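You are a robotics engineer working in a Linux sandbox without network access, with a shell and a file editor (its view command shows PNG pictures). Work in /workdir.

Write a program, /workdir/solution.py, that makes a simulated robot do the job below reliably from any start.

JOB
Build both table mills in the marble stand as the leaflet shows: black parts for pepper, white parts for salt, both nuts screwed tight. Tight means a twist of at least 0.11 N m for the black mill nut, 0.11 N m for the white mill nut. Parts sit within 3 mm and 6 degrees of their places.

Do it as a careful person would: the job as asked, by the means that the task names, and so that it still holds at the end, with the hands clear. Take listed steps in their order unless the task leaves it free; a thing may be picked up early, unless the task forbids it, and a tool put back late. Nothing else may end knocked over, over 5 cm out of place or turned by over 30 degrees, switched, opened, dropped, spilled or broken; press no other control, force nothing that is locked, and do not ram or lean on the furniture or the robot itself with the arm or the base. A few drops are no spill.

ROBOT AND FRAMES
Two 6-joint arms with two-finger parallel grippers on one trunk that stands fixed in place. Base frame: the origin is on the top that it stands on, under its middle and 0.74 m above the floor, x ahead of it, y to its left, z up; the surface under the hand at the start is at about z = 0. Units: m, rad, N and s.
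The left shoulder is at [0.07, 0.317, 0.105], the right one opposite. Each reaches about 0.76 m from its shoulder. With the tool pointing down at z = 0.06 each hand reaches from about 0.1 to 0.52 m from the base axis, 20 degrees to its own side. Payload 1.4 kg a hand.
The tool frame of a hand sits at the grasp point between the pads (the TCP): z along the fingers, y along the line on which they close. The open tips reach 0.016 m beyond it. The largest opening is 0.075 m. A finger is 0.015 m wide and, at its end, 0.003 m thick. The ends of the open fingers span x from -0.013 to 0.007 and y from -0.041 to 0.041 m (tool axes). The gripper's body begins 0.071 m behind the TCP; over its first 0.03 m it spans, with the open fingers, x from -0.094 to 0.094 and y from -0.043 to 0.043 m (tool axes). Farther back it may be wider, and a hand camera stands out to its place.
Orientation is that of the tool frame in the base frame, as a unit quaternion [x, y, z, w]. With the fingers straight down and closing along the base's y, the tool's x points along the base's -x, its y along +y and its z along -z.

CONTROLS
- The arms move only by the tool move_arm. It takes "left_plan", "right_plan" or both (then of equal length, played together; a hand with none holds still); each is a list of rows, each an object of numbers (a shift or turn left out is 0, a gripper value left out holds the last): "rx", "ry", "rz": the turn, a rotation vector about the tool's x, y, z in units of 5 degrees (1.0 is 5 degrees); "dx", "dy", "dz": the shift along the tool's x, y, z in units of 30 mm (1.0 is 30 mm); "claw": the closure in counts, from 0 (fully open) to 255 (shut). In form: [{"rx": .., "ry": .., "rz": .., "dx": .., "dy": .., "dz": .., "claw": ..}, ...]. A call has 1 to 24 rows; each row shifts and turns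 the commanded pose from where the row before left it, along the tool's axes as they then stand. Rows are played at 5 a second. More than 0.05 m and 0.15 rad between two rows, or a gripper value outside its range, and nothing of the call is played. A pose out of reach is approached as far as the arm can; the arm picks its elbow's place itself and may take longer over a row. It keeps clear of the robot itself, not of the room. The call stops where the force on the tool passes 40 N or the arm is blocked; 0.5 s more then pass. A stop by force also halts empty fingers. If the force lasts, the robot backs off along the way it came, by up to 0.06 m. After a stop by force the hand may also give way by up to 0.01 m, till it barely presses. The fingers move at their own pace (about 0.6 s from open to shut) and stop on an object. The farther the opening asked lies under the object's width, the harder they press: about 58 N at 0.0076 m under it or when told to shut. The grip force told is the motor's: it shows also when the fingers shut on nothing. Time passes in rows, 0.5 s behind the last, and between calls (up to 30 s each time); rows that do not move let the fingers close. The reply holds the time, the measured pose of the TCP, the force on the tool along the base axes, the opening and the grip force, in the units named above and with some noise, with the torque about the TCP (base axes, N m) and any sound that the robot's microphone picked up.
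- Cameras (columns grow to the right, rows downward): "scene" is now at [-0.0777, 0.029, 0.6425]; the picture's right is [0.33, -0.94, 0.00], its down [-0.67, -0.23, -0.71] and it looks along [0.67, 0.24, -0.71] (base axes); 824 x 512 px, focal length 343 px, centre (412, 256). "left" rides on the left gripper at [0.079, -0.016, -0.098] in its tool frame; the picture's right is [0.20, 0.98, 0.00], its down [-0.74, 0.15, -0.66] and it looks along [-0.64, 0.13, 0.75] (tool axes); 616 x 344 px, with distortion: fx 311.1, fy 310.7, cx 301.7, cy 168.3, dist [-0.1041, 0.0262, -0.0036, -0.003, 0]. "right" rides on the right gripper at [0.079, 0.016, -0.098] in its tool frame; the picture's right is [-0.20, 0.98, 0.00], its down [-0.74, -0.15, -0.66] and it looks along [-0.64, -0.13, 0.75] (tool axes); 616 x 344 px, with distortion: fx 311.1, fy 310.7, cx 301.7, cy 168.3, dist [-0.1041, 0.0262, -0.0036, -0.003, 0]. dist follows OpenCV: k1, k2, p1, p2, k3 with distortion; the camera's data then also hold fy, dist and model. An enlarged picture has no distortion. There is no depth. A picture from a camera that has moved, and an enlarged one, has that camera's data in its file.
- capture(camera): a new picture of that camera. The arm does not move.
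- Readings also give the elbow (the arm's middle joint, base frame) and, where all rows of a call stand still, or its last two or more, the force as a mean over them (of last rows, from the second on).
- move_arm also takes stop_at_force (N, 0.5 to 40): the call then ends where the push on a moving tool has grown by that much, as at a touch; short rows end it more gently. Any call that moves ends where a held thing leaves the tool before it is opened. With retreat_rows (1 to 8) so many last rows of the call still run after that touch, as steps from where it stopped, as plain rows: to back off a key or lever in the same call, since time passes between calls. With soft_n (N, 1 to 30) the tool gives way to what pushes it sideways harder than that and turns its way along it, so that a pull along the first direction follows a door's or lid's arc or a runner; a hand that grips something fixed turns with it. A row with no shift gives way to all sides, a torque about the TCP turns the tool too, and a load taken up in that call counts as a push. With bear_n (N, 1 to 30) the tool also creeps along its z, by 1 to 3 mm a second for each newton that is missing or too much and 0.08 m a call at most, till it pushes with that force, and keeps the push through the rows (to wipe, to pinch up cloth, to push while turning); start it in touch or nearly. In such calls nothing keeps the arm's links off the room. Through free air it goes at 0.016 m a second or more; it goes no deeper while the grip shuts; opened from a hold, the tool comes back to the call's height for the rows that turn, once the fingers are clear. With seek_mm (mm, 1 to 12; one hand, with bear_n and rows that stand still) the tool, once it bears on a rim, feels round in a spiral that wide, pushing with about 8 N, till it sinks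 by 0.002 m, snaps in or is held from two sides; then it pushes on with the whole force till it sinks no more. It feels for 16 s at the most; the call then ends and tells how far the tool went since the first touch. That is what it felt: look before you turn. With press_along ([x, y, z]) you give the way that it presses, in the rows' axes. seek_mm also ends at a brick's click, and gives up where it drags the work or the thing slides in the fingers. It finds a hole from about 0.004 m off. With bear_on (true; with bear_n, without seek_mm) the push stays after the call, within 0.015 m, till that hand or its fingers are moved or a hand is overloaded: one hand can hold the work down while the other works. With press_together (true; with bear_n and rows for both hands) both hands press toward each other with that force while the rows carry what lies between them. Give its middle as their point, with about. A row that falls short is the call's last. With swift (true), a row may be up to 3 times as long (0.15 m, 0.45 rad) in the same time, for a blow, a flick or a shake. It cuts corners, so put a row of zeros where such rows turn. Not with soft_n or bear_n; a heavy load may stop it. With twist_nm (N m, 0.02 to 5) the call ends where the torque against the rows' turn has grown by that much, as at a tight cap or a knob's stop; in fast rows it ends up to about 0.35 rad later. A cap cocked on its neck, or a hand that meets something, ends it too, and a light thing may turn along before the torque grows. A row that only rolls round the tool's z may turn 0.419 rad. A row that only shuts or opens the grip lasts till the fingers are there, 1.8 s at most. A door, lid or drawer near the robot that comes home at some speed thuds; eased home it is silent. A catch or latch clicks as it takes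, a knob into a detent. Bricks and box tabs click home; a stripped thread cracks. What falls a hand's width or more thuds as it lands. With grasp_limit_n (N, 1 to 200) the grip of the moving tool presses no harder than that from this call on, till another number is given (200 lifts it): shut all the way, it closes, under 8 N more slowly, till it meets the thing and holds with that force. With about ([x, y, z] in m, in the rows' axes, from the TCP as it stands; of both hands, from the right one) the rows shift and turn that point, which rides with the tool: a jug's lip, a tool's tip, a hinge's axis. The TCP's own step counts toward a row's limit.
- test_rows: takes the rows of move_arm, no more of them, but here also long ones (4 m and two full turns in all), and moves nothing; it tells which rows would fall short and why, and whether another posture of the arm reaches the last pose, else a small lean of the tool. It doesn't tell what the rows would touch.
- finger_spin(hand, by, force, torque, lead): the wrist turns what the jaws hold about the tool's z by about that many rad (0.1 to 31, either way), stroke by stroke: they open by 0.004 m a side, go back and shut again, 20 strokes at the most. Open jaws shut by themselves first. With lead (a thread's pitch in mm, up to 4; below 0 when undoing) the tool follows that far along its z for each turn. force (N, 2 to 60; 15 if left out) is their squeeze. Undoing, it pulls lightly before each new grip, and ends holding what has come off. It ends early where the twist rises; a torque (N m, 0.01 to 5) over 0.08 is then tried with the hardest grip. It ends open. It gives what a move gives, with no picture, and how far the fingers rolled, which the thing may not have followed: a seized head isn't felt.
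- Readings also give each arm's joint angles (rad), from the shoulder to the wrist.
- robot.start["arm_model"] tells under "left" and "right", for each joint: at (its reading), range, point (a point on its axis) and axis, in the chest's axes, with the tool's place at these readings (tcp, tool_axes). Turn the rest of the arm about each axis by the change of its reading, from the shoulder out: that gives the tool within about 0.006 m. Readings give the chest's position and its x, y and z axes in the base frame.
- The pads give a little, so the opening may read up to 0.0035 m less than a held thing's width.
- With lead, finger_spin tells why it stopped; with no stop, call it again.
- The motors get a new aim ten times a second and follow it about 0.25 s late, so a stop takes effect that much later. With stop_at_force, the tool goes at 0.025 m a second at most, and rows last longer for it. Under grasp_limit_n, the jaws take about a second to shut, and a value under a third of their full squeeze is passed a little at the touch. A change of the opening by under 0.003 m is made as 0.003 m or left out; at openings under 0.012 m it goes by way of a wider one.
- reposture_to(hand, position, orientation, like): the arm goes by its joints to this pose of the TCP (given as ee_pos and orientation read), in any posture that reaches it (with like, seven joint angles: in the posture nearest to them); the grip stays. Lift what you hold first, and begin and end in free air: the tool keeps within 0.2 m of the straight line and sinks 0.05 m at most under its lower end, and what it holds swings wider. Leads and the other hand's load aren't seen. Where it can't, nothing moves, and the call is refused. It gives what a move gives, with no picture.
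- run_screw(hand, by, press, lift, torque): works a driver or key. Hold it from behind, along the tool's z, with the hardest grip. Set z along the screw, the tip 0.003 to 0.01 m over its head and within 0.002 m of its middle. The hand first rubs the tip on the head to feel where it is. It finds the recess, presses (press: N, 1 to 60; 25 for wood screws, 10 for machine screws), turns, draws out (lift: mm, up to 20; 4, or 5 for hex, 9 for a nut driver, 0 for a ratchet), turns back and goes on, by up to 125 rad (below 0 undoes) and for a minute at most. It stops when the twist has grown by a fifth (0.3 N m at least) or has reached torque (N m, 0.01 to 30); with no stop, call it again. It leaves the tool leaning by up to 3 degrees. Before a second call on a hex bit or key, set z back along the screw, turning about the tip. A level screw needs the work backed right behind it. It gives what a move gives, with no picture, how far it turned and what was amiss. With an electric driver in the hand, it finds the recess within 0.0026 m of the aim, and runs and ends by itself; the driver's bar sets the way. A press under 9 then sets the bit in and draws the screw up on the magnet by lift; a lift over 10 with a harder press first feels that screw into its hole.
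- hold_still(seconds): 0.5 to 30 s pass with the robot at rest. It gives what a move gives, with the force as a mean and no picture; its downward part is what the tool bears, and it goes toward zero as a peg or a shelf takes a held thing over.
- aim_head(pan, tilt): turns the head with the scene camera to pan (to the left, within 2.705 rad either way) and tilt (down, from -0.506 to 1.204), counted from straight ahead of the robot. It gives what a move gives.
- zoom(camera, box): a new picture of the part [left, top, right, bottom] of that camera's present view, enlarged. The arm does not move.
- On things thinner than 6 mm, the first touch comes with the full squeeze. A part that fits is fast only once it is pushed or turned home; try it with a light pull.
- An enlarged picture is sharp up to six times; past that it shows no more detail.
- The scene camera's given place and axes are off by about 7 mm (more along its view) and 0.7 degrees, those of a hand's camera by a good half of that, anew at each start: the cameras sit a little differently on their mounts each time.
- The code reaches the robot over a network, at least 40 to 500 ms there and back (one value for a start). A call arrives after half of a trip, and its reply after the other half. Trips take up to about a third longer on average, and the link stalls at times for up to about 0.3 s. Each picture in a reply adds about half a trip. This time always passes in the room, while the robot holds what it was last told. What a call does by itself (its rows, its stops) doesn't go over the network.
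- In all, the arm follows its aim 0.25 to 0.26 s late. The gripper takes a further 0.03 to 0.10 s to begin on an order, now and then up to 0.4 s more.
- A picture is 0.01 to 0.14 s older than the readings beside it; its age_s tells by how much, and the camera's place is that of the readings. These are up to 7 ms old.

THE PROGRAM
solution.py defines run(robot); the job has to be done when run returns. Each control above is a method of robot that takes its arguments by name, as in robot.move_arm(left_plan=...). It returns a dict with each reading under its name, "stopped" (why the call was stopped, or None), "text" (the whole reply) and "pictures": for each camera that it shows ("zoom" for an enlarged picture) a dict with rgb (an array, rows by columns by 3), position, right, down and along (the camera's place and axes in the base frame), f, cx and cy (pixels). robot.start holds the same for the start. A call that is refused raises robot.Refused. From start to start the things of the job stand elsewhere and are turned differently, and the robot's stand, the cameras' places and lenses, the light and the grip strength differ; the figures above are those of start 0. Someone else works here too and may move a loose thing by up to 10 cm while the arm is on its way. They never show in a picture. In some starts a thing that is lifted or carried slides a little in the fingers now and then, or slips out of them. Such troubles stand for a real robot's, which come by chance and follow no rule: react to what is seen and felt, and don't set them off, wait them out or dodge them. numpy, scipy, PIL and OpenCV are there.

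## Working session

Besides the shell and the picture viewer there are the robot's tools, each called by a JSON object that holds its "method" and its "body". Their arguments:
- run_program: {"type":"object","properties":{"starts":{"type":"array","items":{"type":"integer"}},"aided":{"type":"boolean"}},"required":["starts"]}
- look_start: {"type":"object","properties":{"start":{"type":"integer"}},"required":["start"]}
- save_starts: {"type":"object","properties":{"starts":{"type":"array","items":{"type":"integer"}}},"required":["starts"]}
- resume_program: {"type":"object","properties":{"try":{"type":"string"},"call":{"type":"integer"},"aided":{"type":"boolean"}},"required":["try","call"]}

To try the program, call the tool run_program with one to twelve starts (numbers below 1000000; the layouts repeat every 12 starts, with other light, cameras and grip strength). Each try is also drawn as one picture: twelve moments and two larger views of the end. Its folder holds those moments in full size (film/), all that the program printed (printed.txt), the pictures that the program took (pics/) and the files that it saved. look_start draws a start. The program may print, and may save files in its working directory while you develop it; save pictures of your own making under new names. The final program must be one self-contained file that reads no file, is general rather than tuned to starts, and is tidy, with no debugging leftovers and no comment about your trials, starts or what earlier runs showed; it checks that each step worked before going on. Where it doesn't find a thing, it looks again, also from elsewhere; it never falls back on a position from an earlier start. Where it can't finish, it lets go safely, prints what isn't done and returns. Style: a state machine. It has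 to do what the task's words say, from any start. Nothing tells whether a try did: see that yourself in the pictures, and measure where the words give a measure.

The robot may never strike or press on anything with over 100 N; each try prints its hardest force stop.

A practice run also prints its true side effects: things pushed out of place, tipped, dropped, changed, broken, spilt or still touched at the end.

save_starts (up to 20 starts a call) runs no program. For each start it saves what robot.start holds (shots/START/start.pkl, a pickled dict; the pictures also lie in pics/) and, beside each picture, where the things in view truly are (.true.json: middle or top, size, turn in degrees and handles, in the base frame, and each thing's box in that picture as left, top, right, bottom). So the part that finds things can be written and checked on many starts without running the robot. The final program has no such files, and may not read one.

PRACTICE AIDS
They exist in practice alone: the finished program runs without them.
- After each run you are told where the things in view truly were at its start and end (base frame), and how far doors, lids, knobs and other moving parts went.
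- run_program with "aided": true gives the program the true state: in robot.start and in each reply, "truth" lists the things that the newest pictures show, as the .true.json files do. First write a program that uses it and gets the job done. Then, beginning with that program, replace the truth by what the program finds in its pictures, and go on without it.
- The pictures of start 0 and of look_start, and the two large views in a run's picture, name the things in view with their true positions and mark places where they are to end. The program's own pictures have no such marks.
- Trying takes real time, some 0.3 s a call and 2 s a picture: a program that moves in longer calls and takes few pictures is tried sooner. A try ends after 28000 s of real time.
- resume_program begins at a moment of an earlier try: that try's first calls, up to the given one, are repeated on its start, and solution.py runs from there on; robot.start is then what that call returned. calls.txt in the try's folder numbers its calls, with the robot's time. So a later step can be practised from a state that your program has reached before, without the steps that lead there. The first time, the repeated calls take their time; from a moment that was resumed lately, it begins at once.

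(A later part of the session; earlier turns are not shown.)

```bash
cd /workdir/dev; cat p9_job.py; cat p1_base.py
```

```text
# ---------------------------------------------------------------------------------- the job

class Job:
    """The state machine: each state is a method that does its work and returns the next state."""

    MOST_TROUBLES = 24      # on one step

    def __init__(self, robot):
        self.crew = Crew(robot)
        self.world = self.crew.world
        self.scout, self.picker, self.fitter = Scout(self.crew), Picker(self.crew), Fitter(self.crew)
        self.mill = self.grasp = self.gauge = None      # what is being worked on, and how
        self.troubles = 0

    def run(self):
        state = self.wake
        while state and self.troubles <= self.MOST_TROUBLES:
            self.picker.whim = 0.3 * max(self.troubles - 2, 0)
            try:
                state = state()
            except (Trouble, *UNRECKONABLE) as trouble:
                if not isinstance(trouble, Trouble): print(__import__("traceback").format_exc())  #DBG
                print(f"{state.__name__}: {trouble}")
                self.troubles += 1
                state = self.recover
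        if state:
            self.give_up()

    def wake(self):
        self.crew.wake()
        return self.survey

    def survey(self):
        for arm in self.crew.arms:
            if not arm.load:
                self.crew.park(arm)
        self.scout.survey()
        return self.deliver if any(arm.load for arm in self.crew.arms) else self.choose

    def choose(self):
        """Takes the leaflet's steps in their order, each for both mills."""
        for arm in self.crew.arms:
            self.crew.park(arm)
        if not self.scout.unchanged():
            return self.survey
        mills = sorted(self.world.mills, key=lambda mill: -mill.well[1])
        for self.mill in mills:
            if not self.mill.checked:
                return self.check
            if not self.mill.needs() and not self.mill.tight:
                return self.screw
        if not self.world.wanted():
            return self.inspect
        most = max(len(mill.needs()) for mill in mills)
        for self.mill in (mill for mill in mills if len(mill.needs()) == most):
            things = [thing for thing in self.world.loose if thing.label == self.mill.needs()[0]]
            if things:
                self.grasp, self.scout.lost_at = self.picker.choose(things, self.mill), things[0].middle
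                if self.grasp is None:
                    self.world.loose = [thing for thing in self.world.loose if thing not in things]
                    self.scout.mistaken += things
                    raise Trouble(f"neither hand can get at the {things[0]}")
                return self.pick
        return self.search

    def search(self):
        kind, colour = self.mill.needs()[0]
        while not any(thing.label == (kind, colour) for thing in self.world.loose):
            if not self.scout.search():
                self.scout.mistaken.clear()
                self.mill.add(kind)     # unchecked: it may have fallen into place
                self.troubles += 2
                raise Trouble(f"a {colour} {kind} is nowhere to be seen")
        return self.choose

    def pick(self):
        thing = self.grasp.thing
        self.scout.lost_at = thing.middle
        try:
            if self.grasp.stroke is not None:
                self.troubles += 1
                self.picker.shove(self.grasp)
                return self.survey
            if self.picker.pick(self.grasp):
                return self.deliver
        except Gone:
            self.world.loose.remove(thing)
            self.scout.mistaken.append(thing)
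            raise
        self.troubles += 1
        return self.choose

    def deliver(self):
        """Fits the part in; or, if this hand cannot do so as it holds it, stands it up for the left hand."""
        arm = next(arm for arm in self.crew.arms if arm.load)
        thing = arm.load
        fitting = arm is self.crew.left and thing.tries < 2
        berth = self.fitter.berth(self.mill, thing.kind, arm.grip) if fitting else None
        if berth is None:
            self.troubles += 1
            self.picker.put_down(arm)
            return self.survey
        thing.tries += 1
        self.gauge = self.fitter.approach(self.mill, thing.kind, berth)
        return self.fit_in

    def fit_in(self):
        self.fitter.fit_in(self.gauge)
        return self.check

    def check(self):
        """Looks whether the mill's newest part sits right; after a mishap, two cameras have to see it."""
        mill, kind, witnesses = self.mill, self.mill.parts[-1], 1 if self.gauge else 2
        self.gauge = self.gauge or self.fitter.approach(mill, kind, self.fitter.hover(mill, kind, HOLDS[kind]))
        try:
            if not self.fitter.seated(self.gauge, witnesses):
                return self.regrip
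        except Gone:
            mill.remove()
            raise
        print(f"the {kind} of the {mill} is in place")
        mill.checked, self.gauge, self.troubles = True, None, 0
        self.crew.park(self.crew.right)
        return self.screw if kind == "nut" else self.choose

    def regrip(self):
        """Takes hold of a part that sits wrongly on its mill, to fit it in again."""
        gauge, arm = self.gauge, self.crew.left
        print(f"the {gauge.kind} of the {self.mill} does not sit right")
        self.troubles += 2
        pose = gauge.frame * gauge.place
        grip = tips_at(pose.on_axis(HOLDS[gauge.kind]), arm.pose.R).inverse() * pose
        self.picker.close_in(arm, Thing(gauge.kind, self.mill.colour, pose), pose, grip, [(gauge.base, gauge.frame)])
        self.mill.remove()
        beside = norm(gauge.spot) > 0.004
        self.fitter.lift(gauge, max(0.007, (HOVERS[gauge.kind] - gauge.place.p[2]) * beside))
        return self.fit_in

    def screw(self):
        self.fitter.screw(self.mill)
        print(f"the nut of the {self.mill} is tight")
        self.troubles = 0
        return self.choose

    def inspect(self):
        """A last look from above, with both hands clear."""
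        crooked = []
        for mill in self.world.mills:
            view = self.crew.head.look(mill.well + mill.shape.corners, 0.02)
            fit = Fit(view, mill.shape, Pose(mill.well), 0.005, 0.05, screens=[(STAND, self.world.stand)]).run()
            if fit.score < 0.4 or angle_between(fit.pose.axis, UP) > 0.1:
                crooked.append(f"not done: the {mill} does not seem to stand straight in its well")
        print("\n".join(crooked) or "both mills are built")

    def free_hand(self, arm):
        """Draws a hand out of where it was working; a part that it lost over a mill may have fallen into place."""
        tips = arm.pose.point(TIPS)
        mills = [mill for mill in self.world.mills if mill.well is not None]
        over = next((mill for mill in mills if norm((tips - mill.well)[:2]) < 0.03), None)
        if arm.load and not (arm.holding() and arm.load.label in self.mill.needs()):
            if over is self.mill and arm.load.label in over.needs():
                over.add(arm.load.kind)
            arm.let_go()
        if arm.load and over:
            rise = over.well[2] + HOVERS[arm.load.kind] - (arm.pose * arm.grip).p[2]
            arm.slide(arm.pose.shifted(UP * max(rise, 0.0)), step=0.006)
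        elif not arm.load and (over or tips[2] < 0.1):
            arm.slide(arm.pose.shifted(-arm.pose.axis * 0.05), step=0.008)

    def recover(self):
        self.gauge = None
        for arm in self.crew.arms:
            self.free_hand(arm)
        return self.survey if self.crew.head else self.wake

    def give_up(self):
        """Stands what the hands hold on the table, parks the arms and tells what is not done."""
        for arm in self.crew.arms:
            for step in (self.free_hand, self.picker.put_down, self.crew.park):
                try:
                    if arm.load or step != self.picker.put_down:
                        step(arm)
                except (Trouble, *UNRECKONABLE) as trouble:
                    print(trouble)
        for mill in self.world.mills:
            if not mill.checked:
                print(f"not done: the {mill.parts[-1]} of the {mill} was not seen in its place")
            if mill.needs():
                print(f"not done: the {mill} lacks its {', '.join(kind for kind, _ in mill.needs())}")
            elif not mill.tight:
                print(f"not done: the nut of the {mill} is not tight")


def run(robot):
    Job(robot).run()
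"""Builds a pepper mill and a salt mill in their marble stand.

The left hand assembles. The right hand fetches what the left cannot reach and lends its camera
for a view from the side. Lengths are in m and angles in rad, unless a name or a note says mm.
"""
import contextlib
import copy
import itertools
import re

import cv2
import numpy as np
from scipy import ndimage
from scipy.linalg import block_diag
from scipy.sparse.csgraph import shortest_path
from scipy.spatial import ConvexHull, QhullError
from scipy.spatial.distance import cdist
from scipy.spatial.transform import Rotation

MM = 0.001
UP = np.array([0.0, 0.0, 1.0])


class Trouble(Exception):
    """A step did not work; the state machine decides what is tried next."""


UNRECKONABLE = (ValueError, IndexError, QhullError, cv2.error)      # a picture left nothing to reckon with


# ---------------------------------------------------------------------------------- geometry

def vec(*values):
    return np.array(values, float)


def norm(v):
    return np.sqrt(np.einsum("...i,...i", v, v))


def unit(v):
    return v / np.maximum(norm(v), 1e-12)[..., None]


def wrap(angle):
    return (angle + np.pi) % (2 * np.pi) - np.pi


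def level(angle):
    """The level direction with this bearing."""
    return vec(np.cos(angle), np.sin(angle), 0.0)


def bearing(v):
    return np.arctan2(v[..., 1], v[..., 0])


def at_height(point, z):
    return vec(point[0], point[1], z)


def grid(*ranges):
    return [values.ravel() for values in np.meshgrid(*ranges, indexing="ij")]


def rot(rotvec):
    return Rotation.from_rotvec(rotvec).as_matrix()


def rotvec_of(matrix):
    return Rotation.from_matrix(matrix).as_rotvec()


def angle_between(a, b):
    return np.arctan2(norm(np.cross(a, b)), np.sum(a * b, axis=-1))


def turn_onto(a, b):
    """The shortest turn that takes direction a to direction b, as a rotation vector."""
    axis = np.cross(a, b)
    if norm(axis) < 1e-9:
        axis = np.cross(a, vec(0.6, 0.8, 0.0))
    return unit(axis) * angle_between(a, b)


def lopsided(way, along, across):
    """An ellipsoid, as a matrix, that reaches `along` this way and `across` all others."""
    return across * np.eye(3) + (along - across) * np.outer(unit(way), unit(way))


class Pose:
    """A place p and axes R (as columns)."""

    def __init__(self, p, R=None):
        self.p = np.array(p, float)
        self.R = np.eye(3) if R is None else np.array(R, float)

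    @staticmethod
    def along(p, axis):
        return Pose(p, rot(turn_onto(UP, axis)))

    @property
    def axis(self):
        return self.R[:, 2]

    def point(self, local):
        return np.asarray(local) @ self.R.T + self.p

    def local(self, points):
        return (np.asarray(points) - self.p) @ self.R

    def on_axis(self, height):
        return self.p + self.axis * height

    def __mul__(self, other):
        return Pose(self.point(other.p), self.R @ other.R)

    def inverse(self):
        return Pose(-self.p @ self.R, self.R.T)

    def shifted(self, shift):
        return Pose(self.p + shift, self.R)

    def turned(self, rotvec, about):
        R = rot(rotvec)
        return Pose(about + R @ (self.p - about), R @ self.R)


ORIGIN = Pose(np.zeros(3))
```

```bash
cd /workdir/dev; cat t84.py; cat t29.py; cat first.py; cat dbg.py
```

```text
from first import *
from mont import mont
import dbg
P=picfiles('054_start127')
def view(n):
    d=json.load(open(P[n][:-3]+'json')); d['rgb']=cv2.imread(P[n])[...,::-1].copy(); return View(d)
m=Mill('white')
for k in STEPS[:5]: m.add(k)
well=vec(.3105,.1105,.012); ims=[]
for n in (1095,1099,1107,1253,1285,1291,1105,1283):
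    v=view(n); best=None
    for dz in (-.008,0,.008):
      for dx in (-.01,0,.01):
        f=Fit(v,m.shape,Pose(well+UP*dz+vec(dx,0,0)),.006,.04,span=(.02,.16)).run(4)
        if best is None or f.score>best.score: best=f
    g=Fit(v,SHAPES['nut'],best.pose*Pose(UP*.148),.004,.04,[(m.shape,best.pose)]).run(4)
    print(n,round(best.score,2),best.pose.p*1000,best.pose.axis*100,round(g.score,2),best.pose.local(g.pose.p)*1000,best.pose.local(v.eye)*1000)
    im=v.rgb[...,::-1].astype(np.uint8).copy()
    for f,c in ((best,(0,255,0)),(g,(255,0,255))):
        for u in v.project(f.edges(f.pose)[0]): cv2.circle(im,(int(u[0]),int(u[1])),1,c,-1)
    ims.append(im)
mont(ims,3,'/tmp/a.png',600)
"""first sight with the scene group, offline"""
import sys,glob,re,pickle,time,numpy as np,cv2,mill
from mill import *
from pics import picfiles
from rep import picture
from mont import mont
np.set_printoptions(precision=1,suppress=True,linewidth=170)
class One:
    def __init__(o,p,name): o.p=p; o.name=name
    def look(o,*a): return View(o.p)
ims=[]
for run in sys.argv[1:]:
    R=f'../runs/{run}'; L=open(R+'/printed.txt').read().split('\n'); P=picfiles(run)
    moves=[int(l.split()[0]) for l in open(R+'/calls.txt') if l[0].isdigit() and l.split()[3]=='move_arm']
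    snaps=sorted(int(f.split('/')[-1][:-4]) for f in glob.glob(R+'/snap/*'))
    for i,l in enumerate(L):
        m=re.match(r'\[(\d+) .*DELIVER',l)
        if not m: continue
        n=int(m.group(1)); g=re.match(r'\s*(\d+) G ',next((x for x in L[i+1:i+4] if ' G [' in x),''))
        gr=re.search(r'-> \[(.*?)\] \[(.*?)\] w ([\d.]+)',L[i-1])
        if not g or not gr: continue
        N=int(g.group(1)); first=max(k for k in moves if k<N)+1
        job=pickle.load(open(f'{R}/snap/{max(s for s in snaps if s<n)}.pkl','rb')); crew=job.crew; arm=crew.left
        pk=next(x for x in L[i::-1] if 'PICK' in x).split(); kind=pk[6]
        if kind=='jar': continue
        done=next((x for x in L[i:] if 'is in place' in x),'')
        cands=[ml for ml in job.world.mills if ml.needs() and ml.needs()[0][0]==kind and ml.needs()[0][1]==pk[5]]
        ml=max(cands,key=lambda ml:ml.well[1])
        pics=[picture(P[k]) for k in range(first,N+1)]
        lp=pics[0]; c=arm.camera; v=View(lp); v.eye=v.eye+0
        Rt=v.axes.T@(c.whole.axes@c.first_pose.R); p=v.eye-Rt@c.place
        crew.link.readings.update({'left_ee_pos':p,'left_orientation':Rotation.from_matrix(Rt).as_quat(),'left_gripper_width':float(gr.group(3))})
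        lp['position']=v.eye+Rt@c.shift
        arm.grip=Pose.along(np.array(gr.group(1).split(),float)*MM,unit(np.array(gr.group(2).split(),float)))
        rp=next((q for q in pics if norm(np.array(q['position'])-v.eye)>.02),None)
        G=Gauge(crew,ml,kind); out=f'{run[4:]} {N} {kind[:3]}'
        arm.camera=One(lp,'left')
        for cam in (arm.camera,One(rp,'right')):
            if cam.p is None: continue
            well=Pose(ml.well); t=time.time(); view=cam.look()
            gs=G.first_sight(cam,G.expected()); t=time.time()-t
            new=G.fit_mill(cam,G.expected(),False,gs)
            old=G.fit_mill(cam,G.expected(),False,[(well,.014,.06)]); old=G.fit_mill(cam,G.expected(),False,[(old.pose,.003,.015)])
            d=norm(view.project(new.pose.on_axis(.12))-view.project(old.pose.on_axis(.12)))/new.scale*1000
            out+=f' | {cam.name[0]} new {new.score:.2f} old {old.score:.2f} d{d:.0f} tilt{np.degrees(angle_between(new.pose.axis,old.pose.axis)):.0f} {t:.0f}s'
            if cam is arm.camera: G.frame=new.pose
            if d>2 or new.score<.6:
                im=(255*(view.rgb[...,::-1]/255)**(1/1.4)).astype(np.uint8).copy()
                for f,col in((old,(0,0,255)),(new,(0,255,0))):
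                    for u in view.project(f.edges(f.pose)[0]): cv2.circle(im,tuple(int(round(x)) for x in u),1,col,-1)
                cv2.putText(im,f'{run} {N} {cam.name}',(4,14),0,.5,(255,255,0)); ims.append(im)
        print(out,flush=True)
if ims: mont(ims,3,'/tmp/a.png',None)
"""first survey of any try, from its pictures"""
import glob,json,os,cv2,numpy as np,mill
from mill import *
from pics import picfiles
class FakeLink:
    def __init__(o,run,n=12):
        o.P=picfiles(run); o.n=n
    def call(o,control,**a):
        if control=='aim_head': return {}
        f=o.P[o.n]; o.n+=1
        d=json.load(open(f[:-3]+'json')); d['rgb']=cv2.imread(f)[...,::-1].copy()
        return {'pictures':{'zoom':d,'scene':d}}
def first(run):
    h=HeadCamera(FakeLink(run)); return h,TopView(h,3)
def runs():
    return [os.path.basename(r) for k in ('036','039','042','046') for r in sorted(glob.glob(f'/workdir/runs/{k}_start*'),key=lambda r:int(r.split('start')[1]))]
"""dev hooks: prints states, fits and truth; saves overlays."""
import time, pickle, numpy as np, cv2, mill, traceback, os
from mill import *
np.set_printoptions(precision=1,suppress=True,linewidth=190)
import builtins
LOGF=open('log.txt','w')
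def print(*a,**k): builtins.print(*a,**k,file=LOGF,flush=True)
mill.print=print
REF=[]; T={}; LINK=[None]; NC=[0]; PIC=[0]; OPT=dict(overlay=True,pkl=False,verbose=True)
NAME={'peppercorn jar':('jar','black'),'rock salt jar':('jar','white')}
def kc(o):
    n=o['name'].split()
    if o['name'] in NAME: return NAME[o['name']]
    if n[-1] in STEPS and 'thumb' not in n: return n[-1],'steel' if n[-1] in STEEL else n[0]
_call=Link.call
def call(self,control,**a):
    LINK[0]=self; NC[0]+=1
    if NC[0]>OPT.get('cap',1e9): raise RuntimeError('cap')
    r=_call(self,control,**a)
    if control=='test_rows': T['why']=r['text']
    if control in('zoom','capture'):
        T['last']=r.get('truth')
        if 'all' in T: T['all'].update({(o['name'],tuple(np.round(o['centre'],2))):o for o in r.get('truth') or []})
    elif control!='test_rows' and any(w in r.get('text','') for w in('reach','meet','thud','crack','click')):
        print('   !',NC[0],[l for l in r['text'].split('\n') if any(w in l for w in('reach','meet','thud','crack','click'))])
    if control=='move_arm' and r.get('stopped') and OPT['verbose']:
        h='left' if 'left_plan' in a else 'right'
        print('      stop',NC[0],r['stopped'][11:].replace('(left hand)','')[:34],np.array(r[h+'_wrist_force']))
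    return r
Link.call=call
def now(): return f"[{NC[0]} t{LINK[0].readings.get('time',0):.0f} cpu{time.process_time():.0f}]" if LINK[0] else '[]'
def draw(view,fits,txt):
    if not OPT['overlay']: return
    im=(255*(view.rgb[:,:,::-1]/255.)**(1/1.4)).astype(np.uint8).copy()
    for k,f in enumerate(fits):
        if f is None: continue
        for u in view.project(f.edges(f.pose)[0]):
            x,y=int(round(u[0])),int(round(u[1]))
            if 0<=x<im.shape[1]-1 and 0<=y<im.shape[0]-1: im[y:y+2,x:x+2]=[(0,255,0),(255,0,255),(0,255,255)][k%3]
    cv2.putText(im,f'{NC[0]} {txt}',(4,14),0,.5,(255,255,0)); os.makedirs('ov',exist_ok=True); cv2.imwrite(f'ov/{NC[0]:04d}_{PIC[0]}.jpg',im,[cv2.IMWRITE_JPEG_QUALITY,88]); PIC[0]+=1
    if OPT['pkl']: pickle.dump(dict(rgb=view.rgb.astype(np.uint8),eye=view.eye,axes=view.axes,f=view.f,centre=view.centre,truth=T.get('last'),poses=[f and (f.guess.p,f.guess.R,f.pose.p,f.pose.R) for f in fits],txt=txt),open(f'ov/{NC[0]:04d}_{PIC[0]-1}.pkl','wb'))
def wrap_method(cls,name):
    def deco(f):
        old=getattr(cls,name)
        def new(self,*a,**k): return f(old,self,*a,**k)
        new.__name__=name; setattr(cls,name,new)
    return deco
for st in 'wake survey choose search pick deliver fit_in check regrip screw inspect recover give_up'.split():
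    @wrap_method(Job,st)
    def _(old,self,st=st):
        if st not in('choose','fit_in','check'): print(now(),st.upper(),*( [(g:=self.grasp).arm.name,g.thing,g.thing.middle*1000,'lying' if g.thing.lying else '' if g.thing.upright else 'upside', 'lean',round(np.arcsin(-g.pose.R[2,0]),2),'side',round(np.arcsin(g.pose.R[2,1]),2),'open',round(g.opening,3),'hold',round(g.thing.pose.local(g.pose.point(TIPS))[2],3)] if st=='pick' else []))
        r=old(self)
        if st in('survey','search'):
            w=self.world
            print('    stand',w.stand.p[:2]*1000,np.degrees(bearing(w.stand.R[:,0])).round(),'lack',less(w.wanted(),w.loose),'clutter',len(w.clutter),' '.join(f"{t.kind[:2]}{t.colour[0]}{t.score:.2f}{'' if t.upright else 'L' if t.lying else 'U'}" for t in w.loose))
        return r
def true_rel(g):
    L=T.get('last')
    if not L: return None
    jars=[o for o in L if kc(o)==('jar',g.mill.colour)]
    parts=[o for o in L if kc(o) and kc(o)[0]==g.kind]
    if g.kind=='jar':
        st=[o for o in L if o['name']=='marble mill stand']
        if not st or not jars: return None
        S=Pose(at_height(st[0]['centre'],0),rot(UP*np.radians(st[0]['yaw'])))
        W=min((S.point(w*vec(1,s,1)) for w in WELLS for s in(1,-1)),key=lambda w:norm(w-g.mill.well))
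        return np.r_[(np.array(jars[0]['centre'])-W-UP*.074)*1000,jars[0]['tilt']]
    if not jars or not parts: return None
    j=np.array(jars[0]['centre']); o=min(parts,key=lambda o:norm(np.array(o['centre'])-j-UP*.08))
    return np.r_[(np.array(o['centre'])-j+UP*(.074-g.part.height/2))*1000,o['tilt'],jars[0]['tilt']]
@wrap_method(Gauge,'find_mill')
def _(old,self,camera,expected):
    r=old(self,camera,expected)
    if r is None: print('      no mill in',camera.name,NC[0])
    return r
def log(self,camera,base,part):
    hand=self.__dict__.pop('hand',None)
    if base: draw(base.view,[base,part and (part if part.view is base.view else None)] if hand is None else [base,part,hand],f'{camera.name} {self.kind} {base.score:.2f} {part.score if part else 0:.2f}')
    self.txt=getattr(self,'txt','')
    if base and part:
        p=base.pose.inverse()*part.pose
        self.txt+=f' {camera.name[0]}{p.on_axis(self.part.height/2)*1000-UP*self.part.height*500}{base.score:.2f}/{part.score:.2f}'
        if hand: self.txt+=f' h{hand.score:.2f}{(base.pose.local(part.guess.on_axis(self.part.height/2))-UP*self.part.height/2)*1000}'
    elif base: self.txt+=f' {camera.name[0]} nopart'
    t=true_rel(self)
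    if t is not None: self.tr=t
Gauge.log=log
@wrap_method(Gauge,'read')
def _(old,self,resting=None):
    self.txt=''; self.tr=None; e=self.expected() if resting is None else None
    p=old(self,resting)
    if e: self.txt+=f' e{e.on_axis(self.part.height/2)*1000-UP*self.part.height*500}'
    if OPT['verbose']: print('     ',NC[0],'G',p.on_axis(self.part.height/2)*1000-UP*self.part.height*500,f'{np.degrees(angle_between(p.axis,UP)):.1f}','true',self.tr,self.txt)
    return p
@wrap_method(Picker,'recognise')
def _(old,self,arm,thing):
    try: return old(self,arm,thing)
    finally:
        F=self.fits
        draw(F[0][1].view,[F[0][1]],f'recog {F[0][0]} {F[0][1].score:.2f}')
        print('    recog',NC[0],' '.join(f"{k}{f.pose.axis[2]:+.1f}:{f.score:.2f}/{f.evidence:.2f}" for k,f in F[:4]),'pale',round(F[0][1].paleness(),2),'warm',round(F[0][1].warmth(),2),'det',round(F[0][1].detail().mean(),2),'off',(F[0][1].pose.on_axis(F[0][1].shape.height/2)-thing.middle)*1000)
@wrap_method(Picker,'look')
def _(old,self,arm,shape,guess,*a,**k):
    f=old(self,arm,shape,guess,*a,**k); draw(f.view,[f],f'look {f.score:.2f}')
    if OPT['verbose']: print('      look',NC[0],f'{f.score:.2f} d{f.detail().mean():.1f}',arm.pose.local(f.pose.p)*1000)
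    return f
@wrap_method(Arm,'review_grip')
def _(old,self,*a):
    g=self.grip; f=old(self,*a)
    if f: draw(f.view,[f],f'grip {f.score:.2f}')
    if OPT['verbose'] and (not a or not f or norm(g.p-self.grip.p)>.0015): print('      grip',NC[0],g.p*1000,'->',self.grip.p*1000,self.grip.axis,'w',self.opening,f and round(f.score,2))
    return f
def relyaw():
    L=T.get('last') or []; N=[o for o in L if kc(o) and kc(o)[0]=='nut' and o['centre'][2]>.1]
    return [(o['name'][0],(o['yaw']-j['yaw'])%360,j['yaw']) for o in N for j in L if kc(j)==('jar',kc(o)[1])]
Fitter.report=lambda self,h,firm,stopped: print('    stroke',NC[0],round(h*1000,2),round(firm),stopped,round(getattr(self,'turned',0),2),self.arm.reading('wrist_force'),self.arm.reading('wrist_torque').tolist(),relyaw())
@wrap_method(Scout,'search')
def _(old,self):
    n=len(self.blind); t=time.process_time(); r=old(self); print('    search',NC[0],r,n,'->',len(self.blind),[str(t) for t in self.world.loose[-2:]],round(time.process_time()-t,1)); return r
# ---- snapshots for resume
@wrap_method(Job,'choose')
def _(old,self):
    L=self.crew.link; r,L.robot=L.robot,None; rd=L.readings; L.readings={k:v for k,v in rd.items() if k not in('pictures','arm_model')}
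    g,self.scout.last_glance=self.scout.last_glance,None
    os.makedirs('snap',exist_ok=True)
    ft,self.scout.first_tones=self.scout.first_tones,None
    if not os.path.exists('snap/first.npy') and ft is not None: np.save('snap/first.npy',ft.astype(np.float16))
    if OPT.get('snap') and 'wake' not in self.__dict__: pickle.dump(self,open(f'snap/{NC[0]}.pkl','wb'))
    L.robot=r; L.readings=rd; self.scout.last_glance=g; self.scout.first_tones=ft
    return old(self)
def resume(robot,run,n,state='choose'):
    import glob
    job=pickle.load(open(glob.glob(f'/workdir/runs/{run}*/snap/{n}.pkl')[0],'rb')); job.crew.link.robot=robot; NC[0]=n; LINK[0]=job.crew.link
    job.scout.__dict__.setdefault('bystanders',[])
    F=glob.glob(f'/workdir/runs/{run}*/snap/first.npy'); job.scout.first_tones=np.load(F[0]).astype(np.float32) if F else None
    job.scout.unchanged=lambda: (job.scout.__dict__.pop('unchanged'),setattr(job.scout,'last_glance',job.scout.glance()),True)[2]
    job.wake=getattr(job,state); Job.run(job)
@wrap_method(Aim,'note')
def _(old,self,spot,play,passed):
    old(self,spot,play,passed); print('      peck',NC[0],'ok' if passed else 'MISS',spot[:2]*1000,'play',round(play*1000,2),'next',self.best(play)[:2]*1000)
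@wrap_method(Picker,'shove')
def _(old,self,thing):
    t=thing.thing; tr=lambda: [(np.array(o['centre'])*1000,o['tilt'],o['yaw']) for o in T.get('last') or [] if kc(o)==t.label]
    print('    shove',t,thing.stroke*1000,'tip',(thing.pose.point(TIPS)-t.middle)*1000)
    try: return old(self,thing)
    finally:
        a=tr(); thing.arm.camera.enlarge(thing.arm.camera.whole.size/2,1); print('    shoved',NC[0],a,'->',tr())
@wrap_method(Arm,'reaches')
def _(old,self,poses):
    r=old(self,poses)
    if not r:
        REF.append(self.name[0])
        if OPT.get('why'): pickle.dump((self.name,self.opening,[(p.p,p.R) for p in poses],T['why']),open('refused.pkl','ab'))
    elif OPT.get('why'): pickle.dump((self.name,self.opening,[(p.p,p.R) for p in poses],None),open('refused.pkl','ab'))
    if not r: pass
    elif REF: print('    refused',NC[0],''.join(REF)); REF.clear()
    return r
@wrap_method(Fitter,'watch')
def _(old,self,gauge):
    old(self,gauge)
    if len(gauge.vantages)!=1: print('    watch',NC[0],[c.name for c in gauge.cameras],len(gauge.vantages))
@wrap_method(HandCamera,'with_bearings')
def _(old,self,*a):
    c=old(self,*a); print('    bearings',NC[0],self.name,np.degrees(rotvec_of(c.error.R))); return c


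# ---- fault injection: OPT['drop']={kind:probability}; drops the load somewhere along the carry
RNG=np.random.default_rng(); DROPS={}
@wrap_method(Arm,'sweep')
def _(old,self,postures):
    t=self.load
    if t is None or RNG.random()>=OPT.get('drop',{}).get(t.kind,0) or DROPS.get(t.kind,0)>=OPT.get('most',{}).get(t.kind,2) or (OPT.get('only_to_mill') and not T.get('to_mill')): return old(self,postures)
    DROPS[t.kind]=DROPS.get(t.kind,0)+1
    rows=[]; self.play=lambda r: rows.extend(r); old(self,postures); del self.play
    n=max(1,int(len(rows)*RNG.uniform(*OPT.get('share',(.1,1.0))))); rows=rows[:n]
    k=max(0,n-3); rows[k]=dict(rows[k],**self.claw_row(min(self.opening+.012,.075)))
    try: self.play(rows)
    except Trouble: pass
    print('  INJECT',NC[0],t,'row',n,'at',self.pose.p*1000); self.link.call('hold_still',seconds=1.0); self.play([self.claw_row(0)])
    raise Trouble('injected: the held thing left the tool')
@wrap_method(Fitter,'approach')
def _(old,self,*a):
    T['to_mill']=True
    try: return old(self,*a)
    finally: T['to_mill']=False
@wrap_method(Survey,'run_on_changes')
def _(old,self,*a):
    n=len(self.things); old(self,*a); print('    changes',NC[0],[(str(t),round(float(t.score),2),t.middle*1000,t.pose.axis) for t in self.things[n:]])
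@wrap_method(Scout,'survey')
def _(old,self):
    T['all']={}; old(self)
    odd=[o for o in T['all'].values() if kc(o) and o['centre'][2]<.08 and not any((t.kind,t.colour)==kc(o) and norm(t.middle-o['centre'])<.02 and abs(np.degrees(np.arccos(np.clip(t.pose.axis[2],-1,1)))-o['tilt'])%180<30 for t in self.world.loose)]
    if odd: print('    UNMATCHED',[(o['name'],np.array(o['centre'])*1000,o['tilt']) for o in odd])
    T.pop('all')

@wrap_method(Job,'pick')
def _(old,self):
    if self.grasp.thing.kind==OPT.get('until'): raise RuntimeError('until')
    return old(self)

def fresh(robot,n,stand,counts):
    """a new Job in the middle of a try: stand=(x,y,yaw deg), counts = parts in (black, white)"""
    NC[0]=n; job=Job(robot); w=job.world
    w.stand=Pose((stand[0],stand[1],0),rot(UP*np.radians(stand[2])))
    for m,well,c in zip(w.mills,WELLS,counts):
        m.well=w.stand.point(well)
        for k in STEPS[:c]: m.add(k)
        m.checked=True; m.tight=c==6
    for a in job.crew.arms: a.open(WIDEST); a.camera.true_up()
    job.crew.head=HeadCamera(job.crew.link); job.scout.lost_at=vec(*OPT.get('lost',(.15,.39)),0)
    if OPT.get('first'):
        import first; job.scout.first_tones=first.first(OPT['first'])[1].tones()
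    job.crew.wake=lambda: job.crew.__dict__.pop('wake')
    job.run()
```

```bash
cd /workdir/runs/054_start127; ls | head; sed -n 1075,1110p calls.txt | cut -c1-260; cat printed.txt | head -60; cat ../../dev/cl.sh; cat ../../dev/rep.py | head -30
```

```text
calls.txt
film
film.png
pics
printed.txt
solution.py
1075 1240.5 s test_rows
1076 1244.4 s move_arm
1077 1248.5 s move_arm
1078 1248.6 s zoom
1079 1250.2 s zoom
1080 1250.6 s zoom
1081 1250.8 s zoom
1082 1255.0 s zoom
1083 1255.2 s zoom
1084 1257.0 s move_arm
1085 1257.2 s zoom
1086 1257.4 s zoom
1087 1257.7 s zoom
1088 1259.0 s move_arm
1089 1259.1 s zoom
1090 1259.4 s zoom
1091 1259.6 s zoom
1092 1260.9 s move_arm
1093 1261.1 s zoom
1094 1261.4 s zoom
1095 1261.6 s zoom
1096 1264.2 s move_arm
1097 1264.4 s zoom
1098 1264.6 s zoom
1099 1264.9 s zoom
1100 1267.5 s move_arm
1101 1267.6 s zoom
1102 1267.9 s zoom
1103 1268.2 s zoom
1104 1270.8 s move_arm
1105 1270.9 s zoom
1106 1271.2 s zoom
1107 1271.4 s zoom
1108 1274.0 s move_arm
1109 1274.1 s zoom
1110 1274.4 s zoom
the jar of the pepper mill is in place
the jar of the salt mill is in place
the spring of the pepper mill is in place
the spring of the salt mill is in place
the ring of the pepper mill is in place
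the ring of the salt mill is in place
the cone of the pepper mill is in place
the cone of the salt mill is in place
deliver: the left arm stopped in row 5 (left hand): the held thing left the tool
the crown of the pepper mill is in place
the crown of the salt mill is in place
the nut of the pepper mill is in place
the nut of the pepper mill is tight
fit_in: the nut keeps catching on the salt mill
fit_in: the nut did not take the thread of the salt mill
deliver: the right arm fell short of its goal
deliver: the right arm fell short of its goal
deliver: the right arm did not get to where it was sent
deliver: the right arm stopped in row 3 (right hand): the arm was blocked (hand on something outside)
deliver: the right arm stopped in row 2 (right hand): the arm was blocked (hand on something outside)
deliver: the right arm fell short of its goal
deliver: the right arm did not get to where it was sent
deliver: the right arm fell short of its goal
deliver: the right arm did not get to where it was sent
deliver: the right arm fell short of its goal
not done: the salt mill lacks its nut
#!/bin/sh
# cl.sh RUN from to : compact call list
awk -v a=$2 -v b=$3 '$1>=a&&$1<=b{print $1,$2,$4}' /workdir/runs/$1*/calls.txt | awk '{ if($3!=p){ if(p!="") printf "%s-%s%s ", a, l, substr(p,1,1); a=$1; p=$3; t=$2}; l=$1 } END{print a,l,p}'
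import glob,json,os,cv2,numpy as np
from mill import *
def picture(f):
    d=json.load(open(f[:-4]+'.json')); d['rgb']=cv2.imread(f)[:,:,::-1].copy(); return d
class Replay:
    """gives a run's pictures in order, from its first scene capture on"""
    class Refused(Exception): pass
    def __init__(o,run):
        F=sorted(glob.glob(f'/workdir/runs/{run}/pics/*.png'),key=lambda f:int(os.path.basename(f).split('_')[0]))
        i=[k for k,f in enumerate(F) if f.endswith('scene.png') and not os.path.basename(f).startswith('000')][0]
        o.F=F[i:]; o.start={}
    def aim_head(o,**k): return {}
    def capture(o,camera): return {'pictures':{camera:picture(o.F.pop(0))}}
    def zoom(o,camera,box): return {'pictures':{'zoom':picture(o.F.pop(0))}}
```

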